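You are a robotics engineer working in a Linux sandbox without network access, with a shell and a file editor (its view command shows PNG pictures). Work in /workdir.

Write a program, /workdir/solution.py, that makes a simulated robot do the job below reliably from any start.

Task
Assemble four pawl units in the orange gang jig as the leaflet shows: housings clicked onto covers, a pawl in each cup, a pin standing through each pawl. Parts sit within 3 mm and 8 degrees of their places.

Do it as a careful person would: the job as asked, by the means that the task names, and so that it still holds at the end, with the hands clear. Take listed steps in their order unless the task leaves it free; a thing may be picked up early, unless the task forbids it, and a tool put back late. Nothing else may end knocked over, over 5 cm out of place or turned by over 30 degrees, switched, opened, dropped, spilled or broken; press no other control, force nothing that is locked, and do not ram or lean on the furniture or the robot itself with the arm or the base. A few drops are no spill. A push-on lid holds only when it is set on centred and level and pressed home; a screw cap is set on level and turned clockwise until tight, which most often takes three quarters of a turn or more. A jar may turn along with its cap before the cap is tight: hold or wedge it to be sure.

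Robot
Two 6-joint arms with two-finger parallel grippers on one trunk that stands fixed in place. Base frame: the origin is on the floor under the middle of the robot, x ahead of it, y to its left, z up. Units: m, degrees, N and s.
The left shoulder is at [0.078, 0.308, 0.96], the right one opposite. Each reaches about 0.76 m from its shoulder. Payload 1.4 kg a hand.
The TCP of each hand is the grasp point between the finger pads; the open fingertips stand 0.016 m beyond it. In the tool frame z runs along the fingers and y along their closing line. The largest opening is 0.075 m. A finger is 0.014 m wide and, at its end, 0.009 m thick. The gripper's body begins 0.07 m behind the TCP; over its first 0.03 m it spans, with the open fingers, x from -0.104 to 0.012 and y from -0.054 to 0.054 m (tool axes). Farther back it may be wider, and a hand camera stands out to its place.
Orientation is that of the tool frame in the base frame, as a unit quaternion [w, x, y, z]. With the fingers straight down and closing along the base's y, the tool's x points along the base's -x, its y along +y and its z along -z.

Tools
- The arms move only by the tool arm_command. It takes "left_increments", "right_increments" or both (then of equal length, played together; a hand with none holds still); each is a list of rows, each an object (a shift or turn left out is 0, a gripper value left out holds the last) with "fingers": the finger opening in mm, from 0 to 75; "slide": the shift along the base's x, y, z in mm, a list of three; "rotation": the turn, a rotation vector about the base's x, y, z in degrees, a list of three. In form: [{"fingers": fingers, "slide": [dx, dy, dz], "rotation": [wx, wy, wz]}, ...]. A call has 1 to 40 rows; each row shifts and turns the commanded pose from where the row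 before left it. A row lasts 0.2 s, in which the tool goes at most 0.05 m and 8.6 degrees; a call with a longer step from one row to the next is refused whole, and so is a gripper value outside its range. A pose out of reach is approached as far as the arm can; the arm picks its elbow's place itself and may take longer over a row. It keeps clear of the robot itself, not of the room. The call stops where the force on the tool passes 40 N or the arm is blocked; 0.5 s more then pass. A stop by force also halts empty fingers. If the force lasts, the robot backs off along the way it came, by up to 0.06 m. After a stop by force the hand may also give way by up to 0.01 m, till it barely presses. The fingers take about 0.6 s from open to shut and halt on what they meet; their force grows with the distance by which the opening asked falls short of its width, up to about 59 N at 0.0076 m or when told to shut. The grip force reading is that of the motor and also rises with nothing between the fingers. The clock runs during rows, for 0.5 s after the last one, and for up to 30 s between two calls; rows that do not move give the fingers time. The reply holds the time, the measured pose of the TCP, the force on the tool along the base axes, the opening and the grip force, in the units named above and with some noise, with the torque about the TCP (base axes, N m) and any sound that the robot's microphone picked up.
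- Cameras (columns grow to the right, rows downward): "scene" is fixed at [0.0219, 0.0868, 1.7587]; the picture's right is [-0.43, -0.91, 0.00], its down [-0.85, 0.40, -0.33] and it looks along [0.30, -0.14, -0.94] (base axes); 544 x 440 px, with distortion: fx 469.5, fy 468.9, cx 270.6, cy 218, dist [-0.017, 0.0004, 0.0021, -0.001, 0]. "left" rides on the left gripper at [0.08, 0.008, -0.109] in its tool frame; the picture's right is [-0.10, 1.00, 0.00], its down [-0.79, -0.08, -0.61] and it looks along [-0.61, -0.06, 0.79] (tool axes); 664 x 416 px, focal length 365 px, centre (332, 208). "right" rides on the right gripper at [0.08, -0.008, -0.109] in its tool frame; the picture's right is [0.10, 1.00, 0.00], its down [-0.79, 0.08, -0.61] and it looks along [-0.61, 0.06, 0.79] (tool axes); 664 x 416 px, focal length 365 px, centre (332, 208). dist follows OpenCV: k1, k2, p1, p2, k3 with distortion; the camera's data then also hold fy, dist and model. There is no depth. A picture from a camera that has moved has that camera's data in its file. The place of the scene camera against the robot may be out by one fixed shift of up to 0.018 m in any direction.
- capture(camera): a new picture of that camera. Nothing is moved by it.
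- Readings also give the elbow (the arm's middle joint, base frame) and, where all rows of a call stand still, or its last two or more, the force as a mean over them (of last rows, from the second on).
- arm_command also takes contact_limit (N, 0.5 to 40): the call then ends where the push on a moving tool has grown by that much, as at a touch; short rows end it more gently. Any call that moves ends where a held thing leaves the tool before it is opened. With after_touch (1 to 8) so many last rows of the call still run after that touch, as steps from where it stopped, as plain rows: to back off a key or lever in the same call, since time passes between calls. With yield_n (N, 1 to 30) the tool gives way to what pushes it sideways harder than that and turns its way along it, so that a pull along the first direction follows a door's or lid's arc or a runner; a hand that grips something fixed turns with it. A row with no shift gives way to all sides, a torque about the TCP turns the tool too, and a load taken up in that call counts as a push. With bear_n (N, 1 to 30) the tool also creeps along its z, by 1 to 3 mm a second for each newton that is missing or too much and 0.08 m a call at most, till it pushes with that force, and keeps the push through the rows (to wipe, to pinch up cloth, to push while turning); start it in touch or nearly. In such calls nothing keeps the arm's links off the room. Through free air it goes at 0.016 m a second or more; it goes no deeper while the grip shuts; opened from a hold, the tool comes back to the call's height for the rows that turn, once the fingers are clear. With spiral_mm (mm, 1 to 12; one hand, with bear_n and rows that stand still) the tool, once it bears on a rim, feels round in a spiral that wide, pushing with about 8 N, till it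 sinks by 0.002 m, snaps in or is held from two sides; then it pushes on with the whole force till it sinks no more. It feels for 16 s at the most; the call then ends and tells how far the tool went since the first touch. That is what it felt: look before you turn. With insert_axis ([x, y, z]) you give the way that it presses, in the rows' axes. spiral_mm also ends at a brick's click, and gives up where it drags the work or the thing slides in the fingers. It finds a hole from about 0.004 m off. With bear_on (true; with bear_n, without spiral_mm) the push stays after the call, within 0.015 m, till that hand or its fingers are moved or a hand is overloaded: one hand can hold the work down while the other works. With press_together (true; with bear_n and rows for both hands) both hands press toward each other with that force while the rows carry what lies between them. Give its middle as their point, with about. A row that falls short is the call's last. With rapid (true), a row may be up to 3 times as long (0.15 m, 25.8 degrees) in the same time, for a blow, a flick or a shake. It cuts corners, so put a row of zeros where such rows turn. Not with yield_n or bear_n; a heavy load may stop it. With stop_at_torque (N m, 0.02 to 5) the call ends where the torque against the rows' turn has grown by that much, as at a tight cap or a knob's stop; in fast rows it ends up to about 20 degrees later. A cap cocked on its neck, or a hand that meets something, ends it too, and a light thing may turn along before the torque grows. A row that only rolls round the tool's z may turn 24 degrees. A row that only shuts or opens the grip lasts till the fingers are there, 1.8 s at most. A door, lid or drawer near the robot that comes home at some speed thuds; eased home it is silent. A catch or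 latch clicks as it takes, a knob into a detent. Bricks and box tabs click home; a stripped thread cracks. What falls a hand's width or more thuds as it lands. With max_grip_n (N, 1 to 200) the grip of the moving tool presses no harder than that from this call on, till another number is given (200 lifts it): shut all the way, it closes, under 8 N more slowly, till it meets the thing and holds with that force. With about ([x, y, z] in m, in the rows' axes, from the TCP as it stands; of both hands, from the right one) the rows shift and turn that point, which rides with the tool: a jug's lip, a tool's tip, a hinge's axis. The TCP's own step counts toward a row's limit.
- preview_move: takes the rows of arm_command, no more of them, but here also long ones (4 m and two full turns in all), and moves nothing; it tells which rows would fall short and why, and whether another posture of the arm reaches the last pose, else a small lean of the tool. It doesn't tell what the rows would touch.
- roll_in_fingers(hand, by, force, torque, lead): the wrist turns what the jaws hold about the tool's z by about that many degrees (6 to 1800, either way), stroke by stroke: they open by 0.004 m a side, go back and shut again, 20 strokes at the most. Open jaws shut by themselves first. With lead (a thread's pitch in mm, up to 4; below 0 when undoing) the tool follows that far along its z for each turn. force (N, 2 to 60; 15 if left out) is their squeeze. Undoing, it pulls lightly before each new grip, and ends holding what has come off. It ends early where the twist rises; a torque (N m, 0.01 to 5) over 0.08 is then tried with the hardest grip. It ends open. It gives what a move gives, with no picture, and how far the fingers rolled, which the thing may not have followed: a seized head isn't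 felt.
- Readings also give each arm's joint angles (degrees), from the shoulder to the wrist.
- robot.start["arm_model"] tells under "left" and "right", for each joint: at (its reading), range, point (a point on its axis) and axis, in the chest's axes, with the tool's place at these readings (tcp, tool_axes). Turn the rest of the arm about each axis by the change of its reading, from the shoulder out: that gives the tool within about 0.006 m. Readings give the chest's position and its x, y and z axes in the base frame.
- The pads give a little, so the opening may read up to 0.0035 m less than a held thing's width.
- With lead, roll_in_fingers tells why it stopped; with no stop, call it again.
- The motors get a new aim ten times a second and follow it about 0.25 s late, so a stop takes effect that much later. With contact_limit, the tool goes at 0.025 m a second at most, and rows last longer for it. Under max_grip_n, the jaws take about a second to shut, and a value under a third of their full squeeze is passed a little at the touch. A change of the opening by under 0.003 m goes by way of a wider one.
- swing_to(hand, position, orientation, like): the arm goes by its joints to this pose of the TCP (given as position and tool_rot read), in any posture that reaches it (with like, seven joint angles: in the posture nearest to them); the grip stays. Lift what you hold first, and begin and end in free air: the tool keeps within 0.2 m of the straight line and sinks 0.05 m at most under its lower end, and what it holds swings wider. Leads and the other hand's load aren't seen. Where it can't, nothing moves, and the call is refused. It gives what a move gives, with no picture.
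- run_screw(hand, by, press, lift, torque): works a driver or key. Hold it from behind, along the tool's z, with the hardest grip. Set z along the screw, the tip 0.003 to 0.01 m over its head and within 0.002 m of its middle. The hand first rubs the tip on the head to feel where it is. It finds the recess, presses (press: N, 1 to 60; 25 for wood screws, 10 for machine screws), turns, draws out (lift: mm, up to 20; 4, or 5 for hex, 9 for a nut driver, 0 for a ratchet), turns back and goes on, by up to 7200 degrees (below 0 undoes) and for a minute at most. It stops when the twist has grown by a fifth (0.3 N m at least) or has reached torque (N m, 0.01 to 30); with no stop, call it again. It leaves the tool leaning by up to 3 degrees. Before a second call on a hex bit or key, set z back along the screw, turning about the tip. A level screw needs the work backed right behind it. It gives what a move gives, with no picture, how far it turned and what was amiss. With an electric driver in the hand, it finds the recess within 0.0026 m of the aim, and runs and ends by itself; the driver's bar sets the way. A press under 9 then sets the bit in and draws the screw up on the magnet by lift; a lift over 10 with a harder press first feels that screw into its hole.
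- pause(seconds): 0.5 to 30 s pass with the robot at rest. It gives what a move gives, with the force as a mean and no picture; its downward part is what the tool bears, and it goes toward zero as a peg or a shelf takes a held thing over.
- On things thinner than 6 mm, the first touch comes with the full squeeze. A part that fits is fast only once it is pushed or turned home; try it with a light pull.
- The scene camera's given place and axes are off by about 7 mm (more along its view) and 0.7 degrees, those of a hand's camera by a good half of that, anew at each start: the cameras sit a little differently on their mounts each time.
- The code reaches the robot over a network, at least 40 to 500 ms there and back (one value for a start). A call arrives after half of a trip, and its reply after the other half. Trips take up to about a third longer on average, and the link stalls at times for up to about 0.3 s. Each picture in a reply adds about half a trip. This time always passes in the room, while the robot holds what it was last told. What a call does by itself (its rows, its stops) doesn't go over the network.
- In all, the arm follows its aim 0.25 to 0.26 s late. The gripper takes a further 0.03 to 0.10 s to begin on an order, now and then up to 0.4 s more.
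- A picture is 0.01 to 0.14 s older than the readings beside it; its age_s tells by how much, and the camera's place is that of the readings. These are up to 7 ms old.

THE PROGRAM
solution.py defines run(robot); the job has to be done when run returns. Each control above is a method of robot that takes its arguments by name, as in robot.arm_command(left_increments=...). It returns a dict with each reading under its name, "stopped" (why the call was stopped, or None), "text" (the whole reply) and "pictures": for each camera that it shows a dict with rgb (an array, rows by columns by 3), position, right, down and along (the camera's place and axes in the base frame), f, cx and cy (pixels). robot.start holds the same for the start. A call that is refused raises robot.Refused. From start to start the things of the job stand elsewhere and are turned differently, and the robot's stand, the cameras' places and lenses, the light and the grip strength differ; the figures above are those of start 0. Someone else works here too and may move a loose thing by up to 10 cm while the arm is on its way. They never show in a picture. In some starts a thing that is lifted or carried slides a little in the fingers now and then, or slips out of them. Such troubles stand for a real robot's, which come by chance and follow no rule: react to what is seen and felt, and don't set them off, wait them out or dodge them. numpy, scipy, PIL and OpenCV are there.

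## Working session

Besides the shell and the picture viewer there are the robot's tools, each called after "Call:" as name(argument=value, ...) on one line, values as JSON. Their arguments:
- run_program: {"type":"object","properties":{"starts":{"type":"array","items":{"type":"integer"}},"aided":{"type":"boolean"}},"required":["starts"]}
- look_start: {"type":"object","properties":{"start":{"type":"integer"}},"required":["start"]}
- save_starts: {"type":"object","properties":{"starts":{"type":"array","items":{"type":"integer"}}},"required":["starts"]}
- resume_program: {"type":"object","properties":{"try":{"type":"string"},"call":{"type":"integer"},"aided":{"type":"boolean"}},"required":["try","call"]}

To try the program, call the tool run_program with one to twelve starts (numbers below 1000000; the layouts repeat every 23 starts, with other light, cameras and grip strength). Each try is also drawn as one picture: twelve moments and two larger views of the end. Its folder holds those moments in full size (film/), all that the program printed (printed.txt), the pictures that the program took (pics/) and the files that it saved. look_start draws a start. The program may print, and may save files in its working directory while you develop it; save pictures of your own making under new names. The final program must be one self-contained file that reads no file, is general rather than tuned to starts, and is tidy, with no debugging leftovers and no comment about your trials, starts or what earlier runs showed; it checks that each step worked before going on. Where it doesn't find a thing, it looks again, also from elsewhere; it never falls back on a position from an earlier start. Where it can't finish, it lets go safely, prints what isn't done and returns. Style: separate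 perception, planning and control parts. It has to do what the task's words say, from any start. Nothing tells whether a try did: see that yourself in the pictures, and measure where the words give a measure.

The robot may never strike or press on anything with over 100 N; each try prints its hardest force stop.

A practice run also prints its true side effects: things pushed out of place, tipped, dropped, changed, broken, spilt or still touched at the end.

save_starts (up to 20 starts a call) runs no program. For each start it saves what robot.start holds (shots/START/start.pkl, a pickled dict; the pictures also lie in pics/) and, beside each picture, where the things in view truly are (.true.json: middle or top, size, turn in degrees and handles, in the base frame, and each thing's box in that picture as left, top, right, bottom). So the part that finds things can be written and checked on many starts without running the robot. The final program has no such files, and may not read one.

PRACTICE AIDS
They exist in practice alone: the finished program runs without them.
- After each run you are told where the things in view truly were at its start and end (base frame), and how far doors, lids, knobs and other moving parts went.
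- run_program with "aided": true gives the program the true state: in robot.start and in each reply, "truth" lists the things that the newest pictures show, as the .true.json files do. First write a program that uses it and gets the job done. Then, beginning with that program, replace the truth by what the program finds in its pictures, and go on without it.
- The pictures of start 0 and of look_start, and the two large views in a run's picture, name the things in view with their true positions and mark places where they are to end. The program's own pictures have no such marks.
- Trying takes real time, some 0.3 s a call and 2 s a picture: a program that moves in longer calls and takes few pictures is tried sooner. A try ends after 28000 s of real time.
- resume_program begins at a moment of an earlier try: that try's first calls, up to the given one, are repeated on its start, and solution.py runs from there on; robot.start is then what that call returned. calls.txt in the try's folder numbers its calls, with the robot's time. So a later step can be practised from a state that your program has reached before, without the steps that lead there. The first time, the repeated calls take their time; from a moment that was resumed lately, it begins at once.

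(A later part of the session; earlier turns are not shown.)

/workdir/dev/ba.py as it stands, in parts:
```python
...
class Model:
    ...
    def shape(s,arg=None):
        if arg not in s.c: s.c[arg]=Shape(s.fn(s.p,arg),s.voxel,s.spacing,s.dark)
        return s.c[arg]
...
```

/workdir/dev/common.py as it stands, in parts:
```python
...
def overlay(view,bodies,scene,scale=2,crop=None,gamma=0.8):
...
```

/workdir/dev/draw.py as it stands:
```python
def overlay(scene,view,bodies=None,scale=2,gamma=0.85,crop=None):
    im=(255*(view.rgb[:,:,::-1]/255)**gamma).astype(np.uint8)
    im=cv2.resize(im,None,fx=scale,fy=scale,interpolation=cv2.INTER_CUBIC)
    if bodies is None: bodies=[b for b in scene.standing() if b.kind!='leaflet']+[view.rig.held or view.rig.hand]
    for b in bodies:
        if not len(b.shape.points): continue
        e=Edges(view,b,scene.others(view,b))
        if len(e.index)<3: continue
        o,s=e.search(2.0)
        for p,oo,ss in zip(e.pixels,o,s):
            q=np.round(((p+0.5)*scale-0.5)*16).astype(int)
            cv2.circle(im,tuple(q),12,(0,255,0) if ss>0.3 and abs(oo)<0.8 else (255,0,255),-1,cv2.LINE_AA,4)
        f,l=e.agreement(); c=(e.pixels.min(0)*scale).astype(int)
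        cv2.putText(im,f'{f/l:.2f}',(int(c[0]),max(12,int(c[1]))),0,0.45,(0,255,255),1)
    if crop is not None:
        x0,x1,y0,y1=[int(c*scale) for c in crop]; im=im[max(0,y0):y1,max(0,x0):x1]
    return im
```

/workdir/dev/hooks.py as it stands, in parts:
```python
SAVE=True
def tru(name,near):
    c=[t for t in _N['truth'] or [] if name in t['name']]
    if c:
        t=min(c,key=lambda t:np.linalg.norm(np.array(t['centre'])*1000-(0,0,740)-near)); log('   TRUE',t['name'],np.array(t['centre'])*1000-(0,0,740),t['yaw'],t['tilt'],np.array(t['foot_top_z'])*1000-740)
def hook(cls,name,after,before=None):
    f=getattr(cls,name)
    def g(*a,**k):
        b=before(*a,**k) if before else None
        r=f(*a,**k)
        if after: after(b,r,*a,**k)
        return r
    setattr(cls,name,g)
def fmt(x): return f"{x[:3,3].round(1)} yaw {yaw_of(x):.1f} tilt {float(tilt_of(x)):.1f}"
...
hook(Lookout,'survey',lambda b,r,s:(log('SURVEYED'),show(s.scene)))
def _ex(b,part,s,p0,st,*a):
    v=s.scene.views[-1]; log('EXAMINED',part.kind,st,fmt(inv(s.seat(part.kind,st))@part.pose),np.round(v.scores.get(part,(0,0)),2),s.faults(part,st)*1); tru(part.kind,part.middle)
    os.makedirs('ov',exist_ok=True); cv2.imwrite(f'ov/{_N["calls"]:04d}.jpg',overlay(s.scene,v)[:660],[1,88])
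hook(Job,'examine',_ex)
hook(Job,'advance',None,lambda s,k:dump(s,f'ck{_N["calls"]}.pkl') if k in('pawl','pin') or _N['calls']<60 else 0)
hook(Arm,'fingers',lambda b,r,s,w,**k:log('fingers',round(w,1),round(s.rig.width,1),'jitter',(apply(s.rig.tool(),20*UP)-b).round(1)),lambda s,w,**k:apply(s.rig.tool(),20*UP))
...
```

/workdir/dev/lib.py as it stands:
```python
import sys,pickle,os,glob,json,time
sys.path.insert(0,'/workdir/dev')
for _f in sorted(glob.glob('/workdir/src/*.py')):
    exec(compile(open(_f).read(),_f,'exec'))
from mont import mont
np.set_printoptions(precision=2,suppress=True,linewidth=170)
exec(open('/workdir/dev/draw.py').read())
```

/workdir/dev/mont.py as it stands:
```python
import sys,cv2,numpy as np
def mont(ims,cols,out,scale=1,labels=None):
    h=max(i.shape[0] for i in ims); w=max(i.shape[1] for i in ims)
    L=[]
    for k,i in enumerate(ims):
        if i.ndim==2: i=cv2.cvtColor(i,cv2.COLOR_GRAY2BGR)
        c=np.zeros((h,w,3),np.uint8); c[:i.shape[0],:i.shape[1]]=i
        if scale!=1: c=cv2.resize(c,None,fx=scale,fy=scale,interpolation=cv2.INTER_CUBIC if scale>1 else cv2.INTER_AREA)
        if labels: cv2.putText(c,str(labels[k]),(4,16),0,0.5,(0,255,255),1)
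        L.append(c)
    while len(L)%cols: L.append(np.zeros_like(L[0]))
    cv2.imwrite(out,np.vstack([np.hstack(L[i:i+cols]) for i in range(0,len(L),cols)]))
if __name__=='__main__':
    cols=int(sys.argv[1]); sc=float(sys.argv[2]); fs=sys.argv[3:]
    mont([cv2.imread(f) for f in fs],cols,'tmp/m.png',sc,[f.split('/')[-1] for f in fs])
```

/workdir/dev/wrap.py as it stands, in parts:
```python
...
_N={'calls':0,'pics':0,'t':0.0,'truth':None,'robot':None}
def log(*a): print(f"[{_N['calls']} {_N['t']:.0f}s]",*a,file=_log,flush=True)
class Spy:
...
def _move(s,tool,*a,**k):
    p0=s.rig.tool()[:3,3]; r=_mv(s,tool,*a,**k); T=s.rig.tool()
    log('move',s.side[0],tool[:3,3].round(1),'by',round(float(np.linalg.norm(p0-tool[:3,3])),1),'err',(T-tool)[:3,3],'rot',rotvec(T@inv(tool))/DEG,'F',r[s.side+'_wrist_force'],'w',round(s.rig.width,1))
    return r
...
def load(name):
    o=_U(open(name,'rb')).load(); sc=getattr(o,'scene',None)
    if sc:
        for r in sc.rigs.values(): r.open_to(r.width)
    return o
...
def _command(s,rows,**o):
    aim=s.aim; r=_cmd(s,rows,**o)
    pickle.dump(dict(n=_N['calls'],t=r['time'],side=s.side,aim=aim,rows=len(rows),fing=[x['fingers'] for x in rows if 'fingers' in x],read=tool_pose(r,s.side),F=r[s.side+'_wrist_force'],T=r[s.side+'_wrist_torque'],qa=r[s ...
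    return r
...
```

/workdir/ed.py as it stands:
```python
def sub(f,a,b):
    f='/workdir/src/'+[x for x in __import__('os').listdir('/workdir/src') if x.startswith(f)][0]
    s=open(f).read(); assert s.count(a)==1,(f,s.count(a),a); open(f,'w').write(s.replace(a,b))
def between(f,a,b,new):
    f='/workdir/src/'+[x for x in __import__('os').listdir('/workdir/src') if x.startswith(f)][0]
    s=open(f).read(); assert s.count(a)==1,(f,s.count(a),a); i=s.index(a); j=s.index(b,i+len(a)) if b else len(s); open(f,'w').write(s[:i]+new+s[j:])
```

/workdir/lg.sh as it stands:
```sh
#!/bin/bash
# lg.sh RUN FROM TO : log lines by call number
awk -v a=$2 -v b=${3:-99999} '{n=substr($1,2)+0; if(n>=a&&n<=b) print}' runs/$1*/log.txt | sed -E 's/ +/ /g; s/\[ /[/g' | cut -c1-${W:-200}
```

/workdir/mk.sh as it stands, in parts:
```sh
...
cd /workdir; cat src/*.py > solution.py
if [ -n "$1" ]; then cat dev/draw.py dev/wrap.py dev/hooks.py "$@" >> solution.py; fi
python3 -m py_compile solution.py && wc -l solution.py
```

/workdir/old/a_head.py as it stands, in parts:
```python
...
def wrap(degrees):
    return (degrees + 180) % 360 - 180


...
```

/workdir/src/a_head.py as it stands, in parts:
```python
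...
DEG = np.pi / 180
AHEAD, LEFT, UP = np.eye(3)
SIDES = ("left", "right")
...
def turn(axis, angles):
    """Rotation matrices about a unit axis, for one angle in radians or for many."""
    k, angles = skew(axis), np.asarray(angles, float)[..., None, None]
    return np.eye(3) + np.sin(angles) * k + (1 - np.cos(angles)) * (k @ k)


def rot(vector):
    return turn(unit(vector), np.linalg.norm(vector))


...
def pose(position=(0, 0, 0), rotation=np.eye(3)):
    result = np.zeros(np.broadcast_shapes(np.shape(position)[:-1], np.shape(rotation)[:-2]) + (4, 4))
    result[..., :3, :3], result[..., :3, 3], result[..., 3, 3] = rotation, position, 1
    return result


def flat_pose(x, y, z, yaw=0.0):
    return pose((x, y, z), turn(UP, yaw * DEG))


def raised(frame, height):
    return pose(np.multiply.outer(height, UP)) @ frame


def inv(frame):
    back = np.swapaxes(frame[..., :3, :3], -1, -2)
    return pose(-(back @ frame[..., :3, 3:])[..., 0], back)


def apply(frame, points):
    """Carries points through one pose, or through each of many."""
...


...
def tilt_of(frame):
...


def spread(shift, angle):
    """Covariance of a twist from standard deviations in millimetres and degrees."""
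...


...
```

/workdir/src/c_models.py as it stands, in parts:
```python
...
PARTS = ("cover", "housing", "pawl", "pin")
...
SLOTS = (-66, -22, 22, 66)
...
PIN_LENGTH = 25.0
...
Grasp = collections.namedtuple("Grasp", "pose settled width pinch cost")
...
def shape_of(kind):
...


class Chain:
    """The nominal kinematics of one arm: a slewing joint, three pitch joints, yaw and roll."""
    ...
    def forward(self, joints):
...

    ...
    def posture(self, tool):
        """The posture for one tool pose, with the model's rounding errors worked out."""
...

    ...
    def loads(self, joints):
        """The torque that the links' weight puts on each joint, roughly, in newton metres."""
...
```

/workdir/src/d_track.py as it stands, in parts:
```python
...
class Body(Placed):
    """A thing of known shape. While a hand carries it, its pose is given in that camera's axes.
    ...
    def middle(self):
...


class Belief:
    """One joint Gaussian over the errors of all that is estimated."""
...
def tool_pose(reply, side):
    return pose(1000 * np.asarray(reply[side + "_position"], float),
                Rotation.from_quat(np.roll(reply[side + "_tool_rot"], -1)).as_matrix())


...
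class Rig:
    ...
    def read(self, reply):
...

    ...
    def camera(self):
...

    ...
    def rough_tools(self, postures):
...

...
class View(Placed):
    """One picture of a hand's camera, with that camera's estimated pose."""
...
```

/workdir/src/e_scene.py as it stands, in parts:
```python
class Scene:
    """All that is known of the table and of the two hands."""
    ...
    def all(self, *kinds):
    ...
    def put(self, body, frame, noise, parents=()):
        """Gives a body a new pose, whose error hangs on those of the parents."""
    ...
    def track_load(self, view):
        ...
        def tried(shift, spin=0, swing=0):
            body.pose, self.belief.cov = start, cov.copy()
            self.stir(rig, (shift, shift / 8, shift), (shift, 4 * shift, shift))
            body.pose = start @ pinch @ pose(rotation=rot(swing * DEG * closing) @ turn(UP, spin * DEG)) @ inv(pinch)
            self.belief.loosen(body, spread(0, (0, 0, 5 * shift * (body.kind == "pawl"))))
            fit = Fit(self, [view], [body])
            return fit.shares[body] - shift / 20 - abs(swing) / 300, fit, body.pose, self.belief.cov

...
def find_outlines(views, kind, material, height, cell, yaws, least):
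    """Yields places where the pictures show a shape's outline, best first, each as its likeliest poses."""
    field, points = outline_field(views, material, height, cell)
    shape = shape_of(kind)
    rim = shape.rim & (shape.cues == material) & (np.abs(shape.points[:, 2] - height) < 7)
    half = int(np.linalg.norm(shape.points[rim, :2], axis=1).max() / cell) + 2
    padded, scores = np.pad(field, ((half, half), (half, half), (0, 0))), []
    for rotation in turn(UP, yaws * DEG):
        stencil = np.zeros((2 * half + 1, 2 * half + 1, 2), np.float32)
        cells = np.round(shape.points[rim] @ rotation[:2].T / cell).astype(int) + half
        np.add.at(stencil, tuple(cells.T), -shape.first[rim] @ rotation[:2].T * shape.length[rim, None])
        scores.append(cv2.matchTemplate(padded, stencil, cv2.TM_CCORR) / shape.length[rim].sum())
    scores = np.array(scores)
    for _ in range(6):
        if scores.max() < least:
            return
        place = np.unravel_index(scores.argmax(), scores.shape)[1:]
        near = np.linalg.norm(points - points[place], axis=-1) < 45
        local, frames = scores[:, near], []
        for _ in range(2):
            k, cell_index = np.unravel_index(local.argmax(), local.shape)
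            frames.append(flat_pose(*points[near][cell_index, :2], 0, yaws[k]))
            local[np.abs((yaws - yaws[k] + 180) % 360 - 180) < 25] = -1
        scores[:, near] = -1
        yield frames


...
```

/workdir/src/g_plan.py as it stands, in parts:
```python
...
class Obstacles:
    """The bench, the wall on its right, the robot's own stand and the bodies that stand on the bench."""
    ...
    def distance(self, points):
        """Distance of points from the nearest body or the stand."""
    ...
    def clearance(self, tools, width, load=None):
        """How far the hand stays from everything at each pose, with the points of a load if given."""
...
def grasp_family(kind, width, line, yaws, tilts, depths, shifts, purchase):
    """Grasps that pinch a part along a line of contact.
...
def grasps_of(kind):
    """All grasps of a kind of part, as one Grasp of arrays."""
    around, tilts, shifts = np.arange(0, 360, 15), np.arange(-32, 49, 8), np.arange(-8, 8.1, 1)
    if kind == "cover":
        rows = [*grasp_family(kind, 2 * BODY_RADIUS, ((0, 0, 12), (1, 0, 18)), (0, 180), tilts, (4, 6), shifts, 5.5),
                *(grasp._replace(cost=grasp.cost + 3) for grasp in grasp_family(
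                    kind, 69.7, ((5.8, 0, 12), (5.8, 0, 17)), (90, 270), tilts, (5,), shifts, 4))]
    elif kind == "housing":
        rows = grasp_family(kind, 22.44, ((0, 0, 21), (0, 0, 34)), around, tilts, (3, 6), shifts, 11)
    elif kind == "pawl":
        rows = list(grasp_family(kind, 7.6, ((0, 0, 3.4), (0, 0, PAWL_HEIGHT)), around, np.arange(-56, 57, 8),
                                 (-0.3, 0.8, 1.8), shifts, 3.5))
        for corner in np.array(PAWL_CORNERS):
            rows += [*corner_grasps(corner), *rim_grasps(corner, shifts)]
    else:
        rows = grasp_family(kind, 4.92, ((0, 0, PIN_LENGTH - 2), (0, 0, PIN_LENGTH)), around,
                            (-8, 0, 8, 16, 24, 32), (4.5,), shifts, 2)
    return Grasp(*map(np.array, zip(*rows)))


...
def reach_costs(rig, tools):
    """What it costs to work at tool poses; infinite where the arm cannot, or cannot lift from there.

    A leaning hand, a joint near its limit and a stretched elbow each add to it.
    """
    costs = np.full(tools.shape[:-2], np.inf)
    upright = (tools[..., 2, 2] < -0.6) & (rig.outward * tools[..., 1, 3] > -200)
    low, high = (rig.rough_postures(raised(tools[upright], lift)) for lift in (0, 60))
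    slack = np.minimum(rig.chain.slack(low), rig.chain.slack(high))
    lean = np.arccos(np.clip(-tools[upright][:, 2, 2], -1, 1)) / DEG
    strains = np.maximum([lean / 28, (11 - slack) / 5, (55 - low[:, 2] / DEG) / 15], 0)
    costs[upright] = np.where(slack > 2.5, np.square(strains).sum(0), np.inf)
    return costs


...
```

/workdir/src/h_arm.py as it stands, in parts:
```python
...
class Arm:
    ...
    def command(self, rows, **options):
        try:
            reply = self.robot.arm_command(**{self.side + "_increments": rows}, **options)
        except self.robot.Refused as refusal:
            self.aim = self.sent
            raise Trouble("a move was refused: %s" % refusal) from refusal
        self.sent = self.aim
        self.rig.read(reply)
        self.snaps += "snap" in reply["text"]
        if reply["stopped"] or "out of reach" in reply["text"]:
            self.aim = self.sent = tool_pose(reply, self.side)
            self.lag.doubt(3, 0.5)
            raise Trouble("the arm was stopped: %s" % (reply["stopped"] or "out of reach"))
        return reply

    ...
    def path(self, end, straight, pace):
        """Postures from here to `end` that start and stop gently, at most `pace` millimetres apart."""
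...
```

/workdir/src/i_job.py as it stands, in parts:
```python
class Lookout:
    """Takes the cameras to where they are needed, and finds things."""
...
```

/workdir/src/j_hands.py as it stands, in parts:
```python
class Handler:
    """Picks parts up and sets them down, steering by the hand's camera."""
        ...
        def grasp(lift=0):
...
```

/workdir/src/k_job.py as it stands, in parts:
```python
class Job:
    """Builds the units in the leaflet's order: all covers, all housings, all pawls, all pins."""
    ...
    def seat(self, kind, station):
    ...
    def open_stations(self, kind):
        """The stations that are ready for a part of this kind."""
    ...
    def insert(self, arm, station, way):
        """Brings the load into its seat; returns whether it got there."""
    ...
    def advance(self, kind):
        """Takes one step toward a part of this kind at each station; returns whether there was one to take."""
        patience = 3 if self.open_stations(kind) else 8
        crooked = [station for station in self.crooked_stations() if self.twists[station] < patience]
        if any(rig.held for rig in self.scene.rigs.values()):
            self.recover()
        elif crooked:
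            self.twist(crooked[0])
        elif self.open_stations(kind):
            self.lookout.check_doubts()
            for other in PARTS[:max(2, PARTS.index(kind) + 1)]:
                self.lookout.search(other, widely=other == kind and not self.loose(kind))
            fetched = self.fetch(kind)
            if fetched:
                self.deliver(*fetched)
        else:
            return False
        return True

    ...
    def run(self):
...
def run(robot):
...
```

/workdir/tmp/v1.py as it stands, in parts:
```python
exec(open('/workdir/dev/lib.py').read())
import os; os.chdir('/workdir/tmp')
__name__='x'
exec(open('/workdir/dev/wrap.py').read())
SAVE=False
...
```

```bash
cd /workdir && python3 - <<'E'
import json
t=json.load(open('shots/1/pics/000_scene.true.json'))
t=t if isinstance(t,list) else t.get('things',t)
for x in t: print({k:v for k,v in x.items() if k not in('box','handles')})
E
grep -A22 SURVEYED runs/028_start70/log.txt | cut -c1-120; ls shots/1/pics
```

```text
{'name': 'small cover', 'centre': [0.503, -0.092, 0.75], 'size': [0.073, 0.068, 0.019], 'yaw': 12.0, 'tilt': 0, 'foot_top_z': [0.74, 0.759]}
{'name': 'hub pawl', 'centre': [0.606, 0.349, 0.755], 'size': [0.016, 0.015, 0.01], 'yaw': -94.0, 'tilt': 44, 'foot_top_z': [0.744, 0.766]}
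{'name': 'pivot pin', 'centre': [0.595, -0.084, 0.76], 'size': [0.005, 0.005, 0.025], 'yaw': -90.0, 'tilt': 0, 'foot_top_z': [0.748, 0.773]}
{'name': 'small cover', 'centre': [0.372, -0.157, 0.75], 'size': [0.073, 0.068, 0.019], 'yaw': 15.0, 'tilt': 0, 'foot_top_z': [0.74, 0.759]}
{'name': 'hub pawl', 'centre': [0.596, 0.311, 0.761], 'size': [0.016, 0.015, 0.01], 'yaw': -50.0, 'tilt': 0, 'foot_top_z': [0.756, 0.766]}
{'name': 'pivot pin', 'centre': [0.595, -0.128, 0.76], 'size': [0.005, 0.005, 0.025], 'yaw': -90.0, 'tilt': 0, 'foot_top_z': [0.748, 0.773]}
{'name': 'small cover', 'centre': [0.495, -0.205, 0.75], 'size': [0.073, 0.068, 0.019], 'yaw': -21.0, 'tilt': 0, 'foot_top_z': [0.74, 0.759]}
{'name': 'hub pawl', 'centre': [0.597, 0.268, 0.761], 'size': [0.016, 0.015, 0.01], 'yaw': -10.0, 'tilt': 0, 'foot_top_z': [0.756, 0.766]}
{'name': 'pivot pin', 'centre': [0.595, -0.172, 0.76], 'size': [0.005, 0.005, 0.025], 'yaw': -90.0, 'tilt': 0, 'foot_top_z': [0.748, 0.773]}
{'name': 'small cover', 'centre': [0.662, -0.306, 0.75], 'size': [0.073, 0.068, 0.019], 'yaw': 23.0, 'tilt': 0, 'foot_top_z': [0.74, 0.759]}
{'name': 'hub pawl', 'centre': [0.612, 0.216, 0.752], 'size': [0.016, 0.015, 0.01], 'yaw': 57.0, 'tilt': 110, 'foot_top_z': [0.741, 0.764]}
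{'name': 'small housing', 'centre': [0.391, 0.248, 0.757], 'size': [0.084, 0.068, 0.034], 'yaw': -99.0, 'tilt': 0, 'foot_top_z': [0.74, 0.774]}
{'name': 'small housing', 'centre': [0.377, 0.35, 0.757], 'size': [0.084, 0.068, 0.034], 'yaw': 6.0, 'tilt': 0, 'foot_top_z': [0.74, 0.774]}
{'name': 'small housing', 'centre': [0.516, 0.301, 0.757], 'size': [0.084, 0.068, 0.034], 'yaw': -3.0, 'tilt': 0, 'foot_top_z': [0.74, 0.774]}
{'name': 'small housing', 'centre': [0.466, 0.456, 0.757], 'size': [0.084, 0.068, 0.034], 'yaw': 18.0, 'tilt': 0, 'foot_top_z': [0.74, 0.774]}
[29 98s] SURVEYED
[29 98s]   housing [454.8 459.1  17.2] z0 -0.01 yaw 18.9 tilt 0.0 
[29 98s]   housing [381.7 250.7  17.2] z0 0.03 yaw -98.4 tilt 0.1 
[29 98s]   jig [432.   73.2  25.5] z0 0.14 yaw 0.4 tilt 0.1 
[29 98s]   rack [ 588.3 -145.8    8.2] z0 -0.25 yaw 0.4 tilt 0.0 
[29 98s]   cover [495.9 -88.9  15. ] z0 0.06 yaw 12.5 tilt 0.1 
[29 98s]   cover [ 366.1 -154.5   15.1] z0 0.11 yaw 15.2 tilt 0.0 
[29 98s]   housing [506.3 305.   17.2] z0 -0.01 yaw -2.4 tilt 0.1 
[29 98s]   housing [367.2 353.1  17.2] z0 0.01 yaw 6.4 tilt 0.0 
[29 98s]   cover [ 488.8 -201.4   15. ] z0 0.09 yaw -20.8 tilt 0.1 
[29 98s]   strip [585.4 294.4  10. ] z0 -0.0 yaw 0.5 tilt 0.1 
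[29 98s]   cover [ 656.3 -300.8   14.9] z0 -0.01 yaw 23.5 tilt 0.1 
[29 98s]   leaflet [736.5  35.  133.5] z0 0.0 yaw 0.0 tilt 0.0 
[29 98s]   pin [ 588.8 -211.8   20.3] z0 7.75 yaw 0.4 tilt 0.0 
[29 98s]   pin [ 588.4 -167.8   20.3] z0 7.75 yaw 0.4 tilt 0.0 
[29 98s]   pin [ 588.1 -123.8   20.3] z0 7.75 yaw 0.4 tilt 0.0 
[29 98s]   pin [587.7 -79.8  20.3] z0 7.75 yaw 0.4 tilt 0.0 
[29 98s] GRIP cover [488.4 -90.5   0.1] yaw 12.5 tilt 0.1 right True w 58 tip [ 1.6  0.  11.2] roll 0 goal [379.6 122.8 
[30 104s] move r [485.4 -91.2  72.8] by 200.5 err [ 0.02 -0.17  1.92] rot [ 0.05 -0.44 -0.42] F [0.1, -0.3, 0.6] w 75.0
[31 104s] look right 0.6s shift [1.57 0.28] han0.90/708 jig0.87/1082 rac0.97/780 cov0.89/678 cov0.87/371 str0.82/96 cov0
[32 107s] move r [485.  -91.7  46. ] by 29.4 err [-0.09  0.68 -1.01] rot [0.13 0.16 0.08] F [0.2, 0.5, 0.5] w 75.0
[33 107s] look right 0.5s shift [0.77 0.28] han0.81/708 jig0.80/851 rac0.98/705 cov0.86/714 cov0.84/441 str0.99/33 cov0.
[34 110s] move r [484.8 -91.9  29.5] by 16.3 err [ 0.24 -0.85 -2.36] rot [ 0.13  0.19 -0.09] F [-2.0, -1.2, 0.7] w 75.0
000_left.json
000_left.png
000_left.true.json
000_right.json
000_right.png
000_right.true.json
000_scene.json
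000_scene.png
000_scene.true.json
```

```bash
cd /workdir && python3 - <<'E'
import sys; sys.path.insert(0,'/workdir')
from ed import *
sub('k_',"patience = 3 if self.open_stations(kind) else 8","patience = 9 if all(\"pin\" in unit for unit in self.units) else 3")
s=open('dev/hooks.py').read()
a=s.index("def _ex("); b=s.index("hook(Job,'advance'")
s=s[:a]+'''def _ex(b,part,s,p0,seat,views):
    v=s.scene.views[-1]
    if part: log('EXAMINED',part.kind,fmt(inv(seat)@part.pose),np.round([x.scores.get(part,(0,0)) for x in views][-1],2),'at',seat[:2,3].round()); tru(part.kind,part.middle)
    else: log('EXAMINED',p0.kind,'NONE')
    if SAVE: os.makedirs('ov',exist_ok=True); cv2.imwrite(f'ov/{_N["calls"]:04d}.jpg',overlay(s.scene,v)[:660],[1,88])
hook(Job,'find_again',_ex)
hook(Job,'twist',None,lambda s,st:log('TWIST',st))
'''+s[b:]
open('dev/hooks.py','w').write(s)
E
cat > dev/dry.py <<'E'
# kinematic dry run: fake robot with friction, perfect perception.  dry.py LAYOUT SEED
import sys,os
lay,seed=int(sys.argv[1]),int(sys.argv[2])
exec(open('/workdir/dev/lib.py').read())
os.makedirs(f'/workdir/tmp/dry/{lay}_{seed}',exist_ok=True); os.chdir(f'/workdir/tmp/dry/{lay}_{seed}')
rng=np.random.default_rng(seed*100+lay)
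start=pickle.load(open(f'/workdir/shots/{lay}/start.pkl','rb'))
truth={}
for c in ('scene','left','right'):
    t=json.load(open(f'/workdir/shots/{lay}/pics/000_{c}.true.json')); t=t if isinstance(t,list) else t['things']
    for x in t: truth[(x['name'],*x['centre'])]=x
truth=list(truth.values())
hidden=[]; W={'width':0,'job':None}
def rest(kind,R,c):
    sh=shape_of(kind); T=pose(rotation=R); m=apply(T,sh.middle); return pose((c[0]-m[0],c[1]-m[1],c[2]-min(0,apply(T,sh.corners)[:,2].min())),R)
pins=[x for x in truth if 'pin' in x['name']]
X=1000*np.mean([p['centre'][0] for p in pins])+2; ys=[1000*p['centre'][1] for p in pins]; ry=(min(ys)+max(ys))/2
fix=[('rack',flat_pose(X,ry,0)),('strip',flat_pose(X-1,ry+440,0)),('jig',flat_pose(X-154,ry+219,0)),('leaflet',flat_pose(X+52,ry+181,0))]
for x in truth:
    k=x['name'].split()[1]; c=1000*np.array(x['centre'])
    if k in('cover','housing'): fix.append((k,rest(k,turn(UP,x['yaw']*DEG),(c[0],c[1],0))))
    elif k=='pawl':
        R=turn(UP,rng.uniform(0,6.3))@turn(LEFT,x['tilt']*DEG)@turn(UP,(x['yaw']+90)*DEG)
        T=rest(k,R,(c[0],c[1],0))
        if c[2]>759: T=pose((0,0,16))@T
        else:
            while shape_of('strip').distance(apply(inv(fix[1][1])@T,shape_of('pawl').skin)).min()<=0: T=raised(T,0.5)
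        hidden.append((k,T))
counts={k:sum(f[0]==k for f in fix+hidden) for k in PARTS[:3]}
if len(pins)<4 or min(counts.values())<4: print('incomplete truth',len(pins),counts)
def _disc(scene,view):
    while fix:
        k,T=fix.pop(); scene.put(Body(k,T),T,spread(0.1,0.01))
discover=_disc
def _obs0(s,side,pic):
    rig=s.rigs[side]; v=View.__new__(View); v.pose=rig.camera(); v.rig=rig; v.scores={b:(0.9,100) for b in s.bodies}; s.views=s.views[-3:]+[v]
    for b in W.get('moved',[]): v.scores[b]=(0,100)
    return v
Scene.observe=_obs0
Belief.tie=Belief.measure=Belief.drop=Belief.fade=lambda *a,**k:None
def _grab(s,rig,body,grasp):
    body.pose=inv(rig.camera())@body.pose@grasp.pose@inv(grasp.settled); body.carrier,rig.held,rig.grasp=rig.side,body,grasp
Scene.grab=_grab
def _adopt0(s,views,guesses,*a):
    k,T,_=guesses[0]
    if k=='pawl' and rng.random()<0.25: T=T@flat_pose(0,0,0,rng.choice([-10,10]))
    b=Body(k,T); s.put(b,T,0); views[-1].scores[b]=(0.9,100); return b
Scene.adopt=_adopt0
def _found(scene,kind,place,reach):
    for h in [h for h in hidden if h[0]==kind and np.linalg.norm((h[1][:3,3]-place)[:2])<reach]:
        hidden[:]=[x for x in hidden if x is not h]; scene.put(Body(kind,h[1]),h[1],0)
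discover_pawls=lambda scene,views,c,r:len(views)>1 and _found(scene,'pawl',c,r)
_lose=Lookout.lose
def _lose0(s,part):
    T=part.pose
    if part in W.get('moved',[]):
        W['moved']=[]
        for _ in range(500):
            d=turn(UP,rng.uniform(0,6.3))@AHEAD*rng.uniform(70,100); c=part.middle+d
            ob=Obstacles(s.scene,[part])
            if ob.distance(np.array([[c[0],c[1],9]]))[0]>part.shape.radius+3 and c[0]>X-270 and c[0]<680 and c[1]>ry-300: break
        T=rest(part.kind,T[:3,:3],(c[0],c[1],0)); log('MOVED',part.kind,c.round())
        if part.kind!='pawl': fix.append((part.kind,T)); return _lose(s,part)
    elif part.kind=='pawl':
        t=float(tilt_of(T)); c=part.middle
        if t<80 or W.pop('shoved',0): T=rest('pawl',turn(UP,rng.uniform(0,6.3)),(c[0],c[1],0))
        else: T=rest('pawl',turn(UP,rng.uniform(0,6.3))@turn(LEFT,110*DEG)@turn(UP,rng.choice([0,120,240])*DEG+np.pi),(c[0],c[1],0))
        while Obstacles(s.scene,[part]).distance(apply(T,part.shape.skin)).min()<=0: T=raised(T,0.5)
    hidden.append((part.kind,T)); _lose(s,part)
Lookout.lose=_lose0
_grip=Handler.grip
def _grip0(s,part,mv,*a):
    W['width']=mv.grasp.width-1; W['part']=part
    if seed and part.loose and part.kind!='pin' and part.middle[2]<25 and rng.random()<0.12 and W.get('nm',0)<2: W['moved']=[part]; W['nm']=W.get('nm',0)+1
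    return _grip(s,part,mv,*a)
Handler.grip=_grip0
_shove=Handler.shove
def _shove0(s,p,st): W['width']=0; W['part']=p; W['shoved']=1; return _shove(s,p,st)
Handler.shove=_shove0
def _press(s,arm): arm.snaps+=1
Handler.press=_press
class Robot:
    class Refused(Exception): pass
    def __init__(s):
        s.start=start; s.T={k:tool_pose(start,k) for k in SIDES}; s.ch={k:Chain(start,k) for k in SIDES}; s.q={k:s.ch[k].posture(s.T[k]) for k in SIDES}; s.w={k:75 for k in SIDES}; s.t=0
    def capture(s,camera): s.t+=0.3; return {'pictures':{camera:None},'time':s.t}
    def arm_command(s,**k):
        r={'stopped':None,'text':''}; sc=W['job'].scene
        for side in SIDES:
            ch=s.ch[side]; qs=[]
            for row in k.get(side+'_increments',[]):
                assert np.linalg.norm(row.get('slide',0))<=50 and np.linalg.norm(row.get('rotation',0))<=8.6 and len(k[side+'_increments'])<=40
                s.T[side]=pose(s.T[side][:3,3]+row.get('slide',0),rot(np.radians(row.get('rotation',[0,0,0])))@s.T[side][:3,:3]); s.t+=0.2
                qc=ch.posture(s.T[side])
                if not (np.isfinite(qc).all() and (qc>ch.limits[0]).all() and (qc<ch.limits[1]).all()):
                    r['text']='out of reach'; s.T[side]=ch.forward(s.q[side]); break
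                f=np.array([0.16,0.18+0.024*abs(ch.loads(qc)[1]),0.22,0.22,0.25,0.2])*DEG
                s.q[side]=np.clip(s.q[side],qc-f,qc+f); qs.append(s.q[side])
                if 'fingers' in row: s.w[side]=row['fingers'] or W['width']
            if qs:
                rig=sc.rigs[side]; tools=rig.rough_tools(np.array(qs)); ob=Obstacles(sc,[W.get('part')]+([p for p in sc.all('pin')] if W.get('part') and W['part'].kind=='pawl' and not W['part'].loose else []))
                c=ob.clearance(tools,s.w[side])
                if c.min()<-0.3 or c.min()<=0.01: log('COLLIDE',side,round(float(c.min()),1),tools[c.argmin()][:3,3].round(),'w',round(s.w[side],1))
            T=ch.forward(s.q[side]); r[side+'_position']=T[:3,3]/1000; r[side+'_tool_rot']=np.roll(Rotation.from_matrix(T[:3,:3]).as_quat(),1)
            r[side+'_joint angles']=np.insert(s.q[side]/DEG,2,0); r[side+'_width']=s.w[side]/1000; r[side+'_wrist_force']=r[side+'_wrist_torque']=[0,0,0]
        s.t+=0.8; r['time']=s.t; return r
exec(open('/workdir/dev/wrap.py').read()); exec(open('/workdir/dev/hooks.py').read()); SAVE=False; dump=lambda *a:0
t0=time.process_time()
J=W['job']=Job(Spy(Robot()))
import io,contextlib; out=io.StringIO()
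with contextlib.redirect_stdout(out):
    try: J.run()
    except Exception: traceback.print_exc(file=out)
L=open('log.txt').read()
print(lay,seed,'X',round(X),'ry',round(ry),'done',[len(u) for u in J.units],'calls',_N['calls'],'t',round(_N['t']),'cpu',round(time.process_time()-t0),'grips',L.count('] GRIP '),'shove',L.count('SHOVE'),'coll',L.count('COLLIDE'),'moved',L.count('MOVED'),'|',out.getvalue().replace('\n',' ')[-400:],flush=True)
E
time python3 dev/dry.py 1 0
```

```text
incomplete truth 3 {'cover': 4, 'housing': 4, 'pawl': 4}
1 0 X 597 ry -128 done [4, 3, 4, 4] calls 892 t 1276 cpu 291 grips 28 shove 0 coll 0 moved 0 | Trouble: a housing does not sit well. Trouble: no pin can be picked up. Not done: station 2 lacks its pin. 
real	4m54.154s
user	4m50.977s
sys	0m3.254s
```

```bash
cd /workdir && python3 - <<'E'
s=open('dev/dry.py').read()
s=s.replace("ry=(min(ys)+max(ys))/2","ry=min([y-o for y in ys for o in SLOTS if all(min(abs(z-(y-o)-p) for p in SLOTS)<3 for z in ys)],key=lambda r:abs((r+25)%50-25))")
s=s.replace("len(pins)<4 or ","")
open('dev/dry.py','w').write(s)
E
export OMP_NUM_THREADS=1 OPENBLAS_NUM_THREADS=1; (python3 -m cProfile -o tmp/prof.out dev/dry.py 2 0 & python3 dev/dry.py 1 0; wait); python3 -c "
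import pstats,glob; pstats.Stats(glob.glob('/workdir/tmp/dry/2_0/tmp/prof.out')[0] if glob.glob('/workdir/tmp/dry/2_0/tmp/prof.out') else '/workdir/tmp/prof.out').sort_stats('cumtime').print_stats(45)" | cut -c1-150 | tail -50
```

```text
1 0 X 597 ry -150 done [4, 4, 4, 4] calls 1106 t 1608 cpu 303 grips 38 shove 0 coll 1 moved 0 | Trouble: a housing does not sit well. 
   List reduced from 2333 to 45 due to restriction <45>

   ncalls  tottime  percall  cumtime  percall filename:lineno(function)
    443/1    0.010    0.000    3.080    3.080 {built-in method builtins.exec}
        1    0.002    0.002    3.080    3.080 dev/dry.py:1(<module>)
        4    0.000    0.000    1.874    0.469 /workdir/src/c_models.py:151(shape_of)
        4    0.004    0.001    1.858    0.465 /workdir/src/b_shape.py:66(__init__)
       12    0.000    0.000    1.201    0.100 dev/dry.py:14(rest)
    540/9    0.008    0.000    1.098    0.122 <frozen importlib._bootstrap>:1349(_find_and_load)
    539/9    0.005    0.000    1.097    0.122 <frozen importlib._bootstrap>:1304(_find_and_load_unlocked)
    518/9    0.004    0.000    1.094    0.122 <frozen importlib._bootstrap>:911(_load_unlocked)
    416/9    0.003    0.000    1.094    0.122 <frozen importlib._bootstrap_external>:1017(exec_module)
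  1283/19    0.006    0.000    1.090    0.057 <frozen importlib._bootstrap>:480(_call_with_frames_removed)
        1    0.000    0.000    1.077    1.077 /workdir/src/a_head.py:1(<module>)
  431/101    0.005    0.000    0.933    0.009 <frozen importlib._bootstrap>:1398(_handle_fromlist)
        4    0.931    0.233    0.931    0.233 {built-in method scipy.ndimage._nd_image.euclidean_feature_transform}
   485/57    0.002    0.000    0.832    0.015 {built-in method builtins.__import__}
        1    0.000    0.000    0.826    0.826 /workdir/src/c_models.py:120(housing_shape)
    26/23    0.000    0.000    0.727    0.032 <frozen importlib._bootstrap>:1383(_gcd_import)
6520/4628    0.005    0.000    0.697    0.000 {built-in method builtins.hasattr}
        1    0.000    0.000    0.676    0.676 /workdir/src/c_models.py:71(strip_shape)
        4    0.053    0.013    0.342    0.085 /workdir/src/b_shape.py:89(_sample_edges)
       36    0.033    0.001    0.249    0.007 /workdir/src/b_shape.py:45(skin)
        1    0.000    0.000    0.244    0.244 /workdir/src/c_models.py:113(cover_shape)
      416    0.008    0.000    0.186    0.000 <frozen importlib._bootstrap_external>:1090(get_code)
        1    0.000    0.000    0.128    0.128 /workdir/src/c_models.py:132(pawl_shape)
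     3346    0.126    0.000    0.126    0.000 {method 'astype' of 'numpy.ndarray' objects}
  518/509    0.002    0.000    0.119    0.000 <frozen importlib._bootstrap>:806(module_from_spec)

Traceback (most recent call last):
  File "dev/dry.py", line 20, in <module>
    k=x['name'].split()[1]; c=1000*np.array(x['centre'])
      ~~~~~~~~~~~~~~~~~^^^
IndexError: list index out of range
```

```bash
cd /workdir && python3 - <<'E'
import json,collections
for l in list(range(25))+[46,47]:
    tr={}
    for c in ('scene','left','right'):
        t=json.load(open(f'shots/{l}/pics/000_{c}.true.json')); t=t if isinstance(t,list) else t['things']
        for x in t: tr[(x['name'],*x['centre'])]=x
    cnt=collections.Counter(k[0] for k in tr)
    print(l,[cnt[n] for n in('small cover','small housing','hub pawl','pivot pin')],[(x['name'],x['centre'],x['size']) for x in tr.values() if x['name'] not in('small cover','small housing','hub pawl','pivot pin')])
E
W=150 ./lg.sh 028_start70 0 1 >/dev/null; grep -h "COLLIDE\|GRIP \|TROUB" tmp/dry/1_0/log.txt | cut -c1-170
```

```text
0 [4, 4, 4, 0] []
1 [4, 4, 4, 3] []
2 [4, 4, 4, 3] [('leaflet', [0.667, 0.048, 0.873], [0.42, 0.193, 0.265])]
3 [4, 4, 4, 4] []
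4 [4, 4, 4, 2] []
5 [4, 4, 4, 1] []
6 [4, 4, 4, 1] [('leaflet', [0.694, -0.114, 0.873], [0.42, 0.193, 0.265])]
7 [4, 4, 4, 4] []
8 [4, 4, 1, 4] [('leaflet', [0.728, -0.078, 0.873], [0.42, 0.193, 0.265])]
9 [4, 4, 4, 3] []
10 [4, 4, 4, 0] []
11 [4, 4, 4, 4] []
12 [4, 4, 4, 0] []
13 [4, 4, 3, 0] []
14 [4, 4, 4, 3] []
15 [4, 4, 4, 0] []
16 [4, 4, 4, 4] []
17 [4, 4, 4, 4] []
18 [4, 4, 4, 3] []
19 [4, 4, 4, 4] []
20 [4, 4, 4, 3] []
21 [4, 4, 4, 0] []
22 [4, 4, 4, 3] [('leaflet', [0.678, -0.133, 0.873], [0.42, 0.193, 0.265])]
23 [4, 4, 4, 4] []
24 [4, 4, 4, 3] []
46 [4, 4, 4, 4] []
47 [4, 4, 4, 2] []
[28 43s] GRIP cover [495.5 -93.6   0. ] yaw 12.0 tilt 0.0 right True w 58 tip [ 1.6  0.  11.2] roll 0 goal [391.   19.   17.4] yaw 0.0 tilt 0.0 lean 16 16
[49 70s] GRIP cover [ 364.6 -159.     0. ] yaw 15.0 tilt 0.0 right True w 58 tip [ 2.1  0.  11.3] roll 0 goal [391.  119.   17.4] yaw 0.0 tilt 0.0 lean 24 24
[71 100s] GRIP cover [ 487.9 -202.3    0. ] yaw -21.0 tilt 0.0 right True w 58 tip [ 2.1  0.  11.3] roll 0 goal [391.  119.   17.4] yaw 0.0 tilt 0.0 lean 24 24
[93 131s] GRIP cover [ 655. -309.    0.] yaw 23.0 tilt 0.0 right True w 58 tip [ 3.1  0.  11.9] roll 0 goal [495.  119.   17.4] yaw 0.0 tilt 0.0 lean 40 40
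[115 164s] GRIP housing [391.4 250.3   0. ] yaw -99.0 tilt 0.0 left True w 22 tip [ 0.   0.  21.5] roll 0 goal [391.   19.   36.7] yaw 0.0 tilt 0.0 lean 0 0
[136 200s] GRIP housing [513.7 301.1   0. ] yaw -3.0 tilt 0.0 left True w 22 tip [ 0.   0.  21.5] roll 0 goal [391.   19.   36.7] yaw 0.0 tilt 0.0 lean 0 0
[157 230s] TROUBLE a housing does not sit well
[157 230s] GRIP housing [391.   19.   35.2] yaw -0.0 tilt 0.0 left True w 22 tip [ 0.   0.  21.5] roll 0 goal [391.   19.   36.7] yaw 0.0 tilt 0.0 lean 0 0
[175 256s] TROUBLE a housing does not sit well
[175 256s] GRIP housing [391.1  19.   35.2] yaw 0.0 tilt 0.0 left True w 22 tip [ 0.   0.  21.5] roll 0 goal [391.   19.   36.7] yaw 0.0 tilt 0.0 lean 0 0
[193 281s] TROUBLE a housing does not sit well
[193 281s] GRIP housing [391.   19.1  35.2] yaw 0.0 tilt 0.0 right True w 22 tip [ 0.   0.  21.5] roll 0 goal [391.   19.   36.7] yaw 0.0 tilt 0.0 lean 0 0
[212 314s] TROUBLE a housing does not sit well
[212 314s] GRIP housing [391.   19.   35.2] yaw 0.0 tilt 0.0 left True w 22 tip [ 0.   0.  21.5] roll 0 goal [391.   19.   36.7] yaw 0.0 tilt 0.0 lean 0 0
[231 348s] TROUBLE a housing does not sit well
[231 348s] GRIP housing [391.   19.   35.2] yaw 0.0 tilt 0.0 right True w 22 tip [ 0.   0.  21.5] roll 0 goal [391.   19.   36.7] yaw 0.0 tilt 0.0 lean 0 0
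[250 380s] TROUBLE a housing does not sit well
[250 380s] GRIP housing [391.   19.   35.2] yaw 0.0 tilt 0.0 left True w 22 tip [ 0.   0.  21.5] roll 0 goal [391.   19.   36.7] yaw 0.0 tilt 0.0 lean 0 0
[269 410s] TROUBLE a housing does not sit well
[269 410s] GRIP housing [391.   19.   35.2] yaw 0.0 tilt 0.0 left True w 22 tip [ 0.   0.  21.5] roll 0 goal [391.   19.   36.7] yaw 0.0 tilt 0.0 lean 0 0
[287 435s] TROUBLE a housing does not sit well
[287 435s] GRIP housing [391.   19.   35.2] yaw 0.0 tilt 0.0 left True w 22 tip [ 0.   0.  21.5] roll 0 goal [391.   19.   36.7] yaw 0.0 tilt 0.0 lean 0 0
[307 466s] TROUBLE a housing does not sit well
[307 466s] GRIP housing [495.  119.   35.2] yaw 0.0 tilt 0.0 left True w 22 tip [ 0.   0.  21.5] roll 0 goal [495.  119.   36.7] yaw 0.0 tilt 0.0 lean 0 0
[325 488s] TROUBLE a housing does not sit well
[325 488s] GRIP housing [495.  119.   35.2] yaw 0.0 tilt 0.0 left True w 22 tip [ 0.   0.  21.5] roll 0 goal [495.  119.   36.7] yaw 0.0 tilt 0.0 lean 0 0
[344 518s] TROUBLE a housing does not sit well
[344 518s] GRIP housing [495.  119.   35.2] yaw 0.0 tilt 0.0 left True w 22 tip [ 0.   0.  21.5] roll 0 goal [391.   19.   36.7] yaw 0.0 tilt 0.0 lean 0 0
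[362 547s] TROUBLE a housing does not sit well
[362 547s] GRIP housing [495.  119.   35.2] yaw 0.0 tilt 0.0 left True w 22 tip [ 0.   0.  21.5] roll 0 goal [391.   19.   36.7] yaw 0.0 tilt 0.0 lean 0 0
[381 577s] TROUBLE a housing does not sit well
[381 577s] GRIP housing [495.  119.   35.2] yaw 0.0 tilt 0.0 left True w 22 tip [ 0.   0.  21.5] roll 0 goal [391.   19.   36.7] yaw 0.0 tilt 0.0 lean 0 0
[401 609s] TROUBLE a housing does not sit well
[401 609s] GRIP housing [391.   19.   35.2] yaw 0.0 tilt 0.0 left True w 22 tip [ 0.   0.  21.5] roll 0 goal [391.   19.   36.7] yaw 0.0 tilt 0.0 lean 0 0
[421 640s] TROUBLE a housing does not sit well
[421 640s] GRIP housing [495.  119.   35.2] yaw 0.0 tilt 0.0 left True w 22 tip [ 0.   0.  21.5] roll 0 goal [391.   19.   36.7] yaw 0.0 tilt 0.0 lean 0 0
[441 665s] GRIP housing [374.7 349.8   0. ] yaw 6.0 tilt 0.0 left True w 22 tip [ 0.   0.  21.5] roll 0 goal [495.  119.   36.7] yaw 0.0 tilt 0.0 lean 0 0
[461 697s] TROUBLE a housing does not sit well
[461 697s] GRIP housing [495.  119.   35.2] yaw 0.0 tilt 0.0 left True w 22 tip [ 0.   0.  21.5] roll 0 goal [495.  119.   36.7] yaw 0.0 tilt 0.0 lean 0 0
[480 729s] GRIP housing [463.8 455.3   0. ] yaw 18.0 tilt 0.0 left True w 22 tip [-0.2 -0.8 21.6] roll 0 goal [495.   19.   36.7] yaw 0.0 tilt 0.0 lean 8 8
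[502 767s] TROUBLE a housing does not sit well
[502 767s] GRIP housing [495.   19.   35.2] yaw 0.0 tilt 0.0 left True w 22 tip [-0.2 -0.8 21.6] roll 0 goal [495.   19.   36.7] yaw 0.0 tilt 0.0 lean 8 8
[530 810s] GRIP pawl [598.2 266.6  16. ] yaw 132.0 tilt 0.0 left True w 8 tip [0.1 0.1 6.7] roll 0 goal [365.5  35.9  47.1] yaw 0.0 tilt 0.0 lean 16 16
[571 870s] GRIP pawl [594.3 310.3  16. ] yaw 23.1 tilt 0.0 left True w 8 tip [0.1 0.1 5.7] roll 0 goal [365.5 135.9  47.1] yaw -0.0 tilt 0.0 lean 8 8
[613 928s] GRIP pawl [606.9 216.6  17.4] yaw 129.4 tilt 110.0 left False w 3 tip [ 6.3 -1.7  1.6] roll 34 goal [363.1 295.2   7. ] yaw -120.0 tilt 52.0 lean 15 38
[622 940s] COLLIDE left 0.0 [608. 223.  38.] w 11.2
[651 985s] GRIP pawl [359.  300.4   0. ] yaw -61.2 tilt 0.0 left True w 8 tip [0.  0.  5.7] roll 0 goal [469.5 135.9  46.4] yaw 0.0 tilt 0.0 lean 0 0
[690 1032s] GRIP pawl [610.6 349.3  15.1] yaw -179.3 tilt 44.0 left False w 8 tip [ 0.5 -0.1  4.7] roll 0 goal [362.1 355.2   2. ] yaw 90.0 tilt 12.0 lean 29 6
[728 1089s] GRIP pawl [363.  358.6   0. ] yaw -161.6 tilt 0.0 left True w 8 tip [0.  0.  5.7] roll 0 goal [469.5 135.9  46.4] yaw 0.0 tilt 0.0 lean 0 0
[768 1142s] GRIP pawl [469.2 136.   44.6] yaw 10.0 tilt 0.0 left True w 8 tip [0.  0.  6.8] roll 0 goal [469.2 136.   45.6] yaw 0.0 tilt 0.0 lean 0 0
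[789 1171s] GRIP pin [597. -84.   8.] yaw 0.0 tilt 0.0 right True w 5 tip [ 1.8  0.5 19.9] roll 0 goal [365.5  35.9  39. ] yaw 120.0 tilt 0.0 lean 24 24
[851 1248s] GRIP pin [ 597. -128.    8.] yaw 0.0 tilt 0.0 right True w 5 tip [ 1.8  0.5 19.9] roll 0 goal [365.5  35.9  39. ] yaw 120.0 tilt 0.0 lean 24 24
[913 1321s] GRIP pin [ 597. -172.    8.] yaw 0.0 tilt 0.0 right True w 5 tip [ 1.8  0.  19.9] roll 0 goal [469.6  36.   39. ] yaw -15.0 tilt 0.0 lean 24 24
[972 1387s] GRIP pin [ 597. -216.    8.] yaw 0.0 tilt 0.0 right True w 5 tip [ 1.7  1.7 20.2] roll 0 goal [469.5 135.9  39.1] yaw 0.0 tilt 0.0 lean 32 32
[1059 1524s] GRIP pawl [469.5  36.   44.5] yaw 10.0 tilt 0.0 left True w 8 tip [0.  0.  6.8] roll 0 goal [469.5  36.   45.5] yaw 0.0 tilt 0.0 lean 0 0
[1081 1560s] GRIP pawl [365.5  36.   44.5] yaw 10.0 tilt 0.0 right True w 8 tip [0.  0.  6.8] roll 0 goal [365.5  36.   45.5] yaw 0.0 tilt 0.0 lean 0 0
```

```bash
cd /workdir && python3 - <<'E'
import sys; sys.path.insert(0,'/workdir')
from ed import *
sub('g_',"(55 - low[:, 2] / DEG) / 15]","(50 - low[:, 2] / DEG) / 20]")
between('g_',"        rows = grasp_family(kind, 4.92,","    return Grasp(*map",
'''        head = (0, 0, PIN_LENGTH - 2), (0, 0, PIN_LENGTH)
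        rows = [grasp._replace(cost=grasp.cost + (tilt / 20) ** 2) for tilt in range(-8, 33, 8)
                for grasp in grasp_family(kind, 4.92, head, around, [tilt], [4.5], shifts, 2)]
''')
s=open('dev/dry.py').read()
s=s.replace("k=x['name'].split()[1]","k=x['name'].split()[-1]")
s=s.replace("    k,T,_=guesses[0]\n","    k,T,_=guesses[k0:=int(guesses[0][0] in('cover','housing'))]\n")
s=s.replace("for c in ('scene','left','right'):\n    t=json.load(open(f'/workdir/shots/{lay}/pics/000_{c}.true.json'))","for f in [f for n in range(lay,400,23) for f in glob.glob(f'/workdir/shots/{n}/pics/000_*.true.json')]:\n    t=json.load(open(f))")
open('dev/dry.py','w').write(s)
E
export OMP_NUM_THREADS=1 OPENBLAS_NUM_THREADS=1; (python3 -m cProfile -o /workdir/tmp/prof.out dev/dry.py 2 0 & python3 dev/dry.py 1 0; wait); python3 -c "
import pstats,glob; pstats.Stats('/workdir/tmp/prof.out').strip_dirs().sort_stats('cumtime').print_stats(45)" | cut -c1-130 | tail -50
```

```text
1 0 X 597 ry -150 done [4, 0, 4, 4] calls 628 t 895 cpu 339 grips 17 shove 0 coll 1 moved 0 | Trouble: no cover can be picked up. Not done: station 2 lacks its cover, housing, pawl, pin. 
2 0 X 497 ry -250 done [4, 4, 4, 4] calls 746 t 1087 cpu 395 grips 23 shove 0 coll 0 moved 0 | Trouble: no clear way was found. 
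   List reduced from 2660 to 45 due to restriction <45>

   ncalls  tottime  percall  cumtime  percall filename:lineno(function)
    445/1    0.018    0.000  406.526  406.526 {built-in method builtins.exec}
        1    0.002    0.002  406.526  406.526 dry.py:1(<module>)
        1    0.000    0.000  402.689  402.689 k_job.py:239(run)
    19/16    0.000    0.000  402.688   25.168 k_job.py:214(repeat)
   236/41    0.004    0.000  402.074    9.807 <string>:8(g)
        2    0.000    0.000  366.059  183.029 k_job.py:227(assemble)
       31    0.001    0.000  365.699   11.797 k_job.py:195(advance)
     6070    5.422    0.001  301.363    0.050 g_plan.py:65(clearance)
       21    0.001    0.000  269.772   12.846 k_job.py:56(fetch)
       23    0.002    0.000  246.222   10.705 g_plan.py:245(first_move)
       29    0.034    0.001  244.072    8.416 g_plan.py:234(_search)
      813    0.215    0.000  243.806    0.300 g_plan.py:201(_check)
       21    0.001    0.000  239.441   11.402 g_plan.py:300(plan_move)
    34871    2.669    0.000  185.595    0.005 g_plan.py:38(hand_distance)
   226992   18.624    0.000  175.238    0.001 g_plan.py:28(box_distance)
    40793   12.608    0.000  109.546    0.003 g_plan.py:32(finger_distance)
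   529547   20.977    0.000   98.654    0.000 _linalg.py:2623(norm)
  1028730   86.049    0.000   86.049    0.000 {method 'reduce' of 'numpy.ufunc' objects}
   469402    3.037    0.000   81.471    0.000 fromnumeric.py:2241(clip)
  1168101    2.272    0.000   81.201    0.000 fromnumeric.py:51(_wrapfunc)
   461779    1.124    0.000   76.831    0.000 {method 'clip' of 'numpy.ndarray' objects}
   469402   75.812    0.000   75.812    0.000 _methods.py:98(_clip)
       95    0.007    0.000   64.739    0.681 h_arm.py:188(travel)
   218342   27.706    0.000   60.524    0.000 b_shape.py:106(distance)
      247    0.021    0.000   58.227    0.236 <string>:34(_move)
      247    0.047    0.000   56.368    0.228 h_arm.py:106(move)
       18    0.001    0.000   56.119    3.118 k_job.py:112(deliver)
       15    0.002    0.000   52.416    3.494 i_job.py:37(close_views)
       35    0.002    0.000   52.411    1.497 i_job.py:21(view)
       22    0.001    0.000   49.173    2.235 k_job.py:137(examine)
       31    0.002    0.000   48.989    1.580 k_job.py:125(find_again)
     6236    2.182    0.000   43.088    0.007 g_plan.py:58(distance)
       47    0.002    0.000   41.964    0.893 i_job.py:28(view_from)
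      506    0.021    0.000   39.444    0.078 <string>:63(_command)
      506    0.011    0.000   37.146    0.073 h_arm.py:58(command)
        2    0.000    0.000   36.173   18.086 k_job.py:159(twist)
      140    0.120    0.001   36.149    0.258 g_plan.py:395(plan_transit)
      746    0.016    0.000   35.389    0.047 <string>:17(g)
      506    0.506    0.001   35.357    0.070 dry.py:87(arm_command)
    14422    0.421    0.000   30.519    0.002 c_models.py:234(loads)
       21    0.000    0.000   29.782    1.418 j_hands.py:76(pick)
       23    0.000    0.000   29.120    1.266 dry.py:72(_grip0)
       23    0.003    0.000   29.120    1.266 j_hands.py:42(grip)
       16    0.000    0.000   28.630    1.789 k_job.py:91(insert)
   393831   26.111    0.000   28.308    0.000 a_head.py:80(apply)
```

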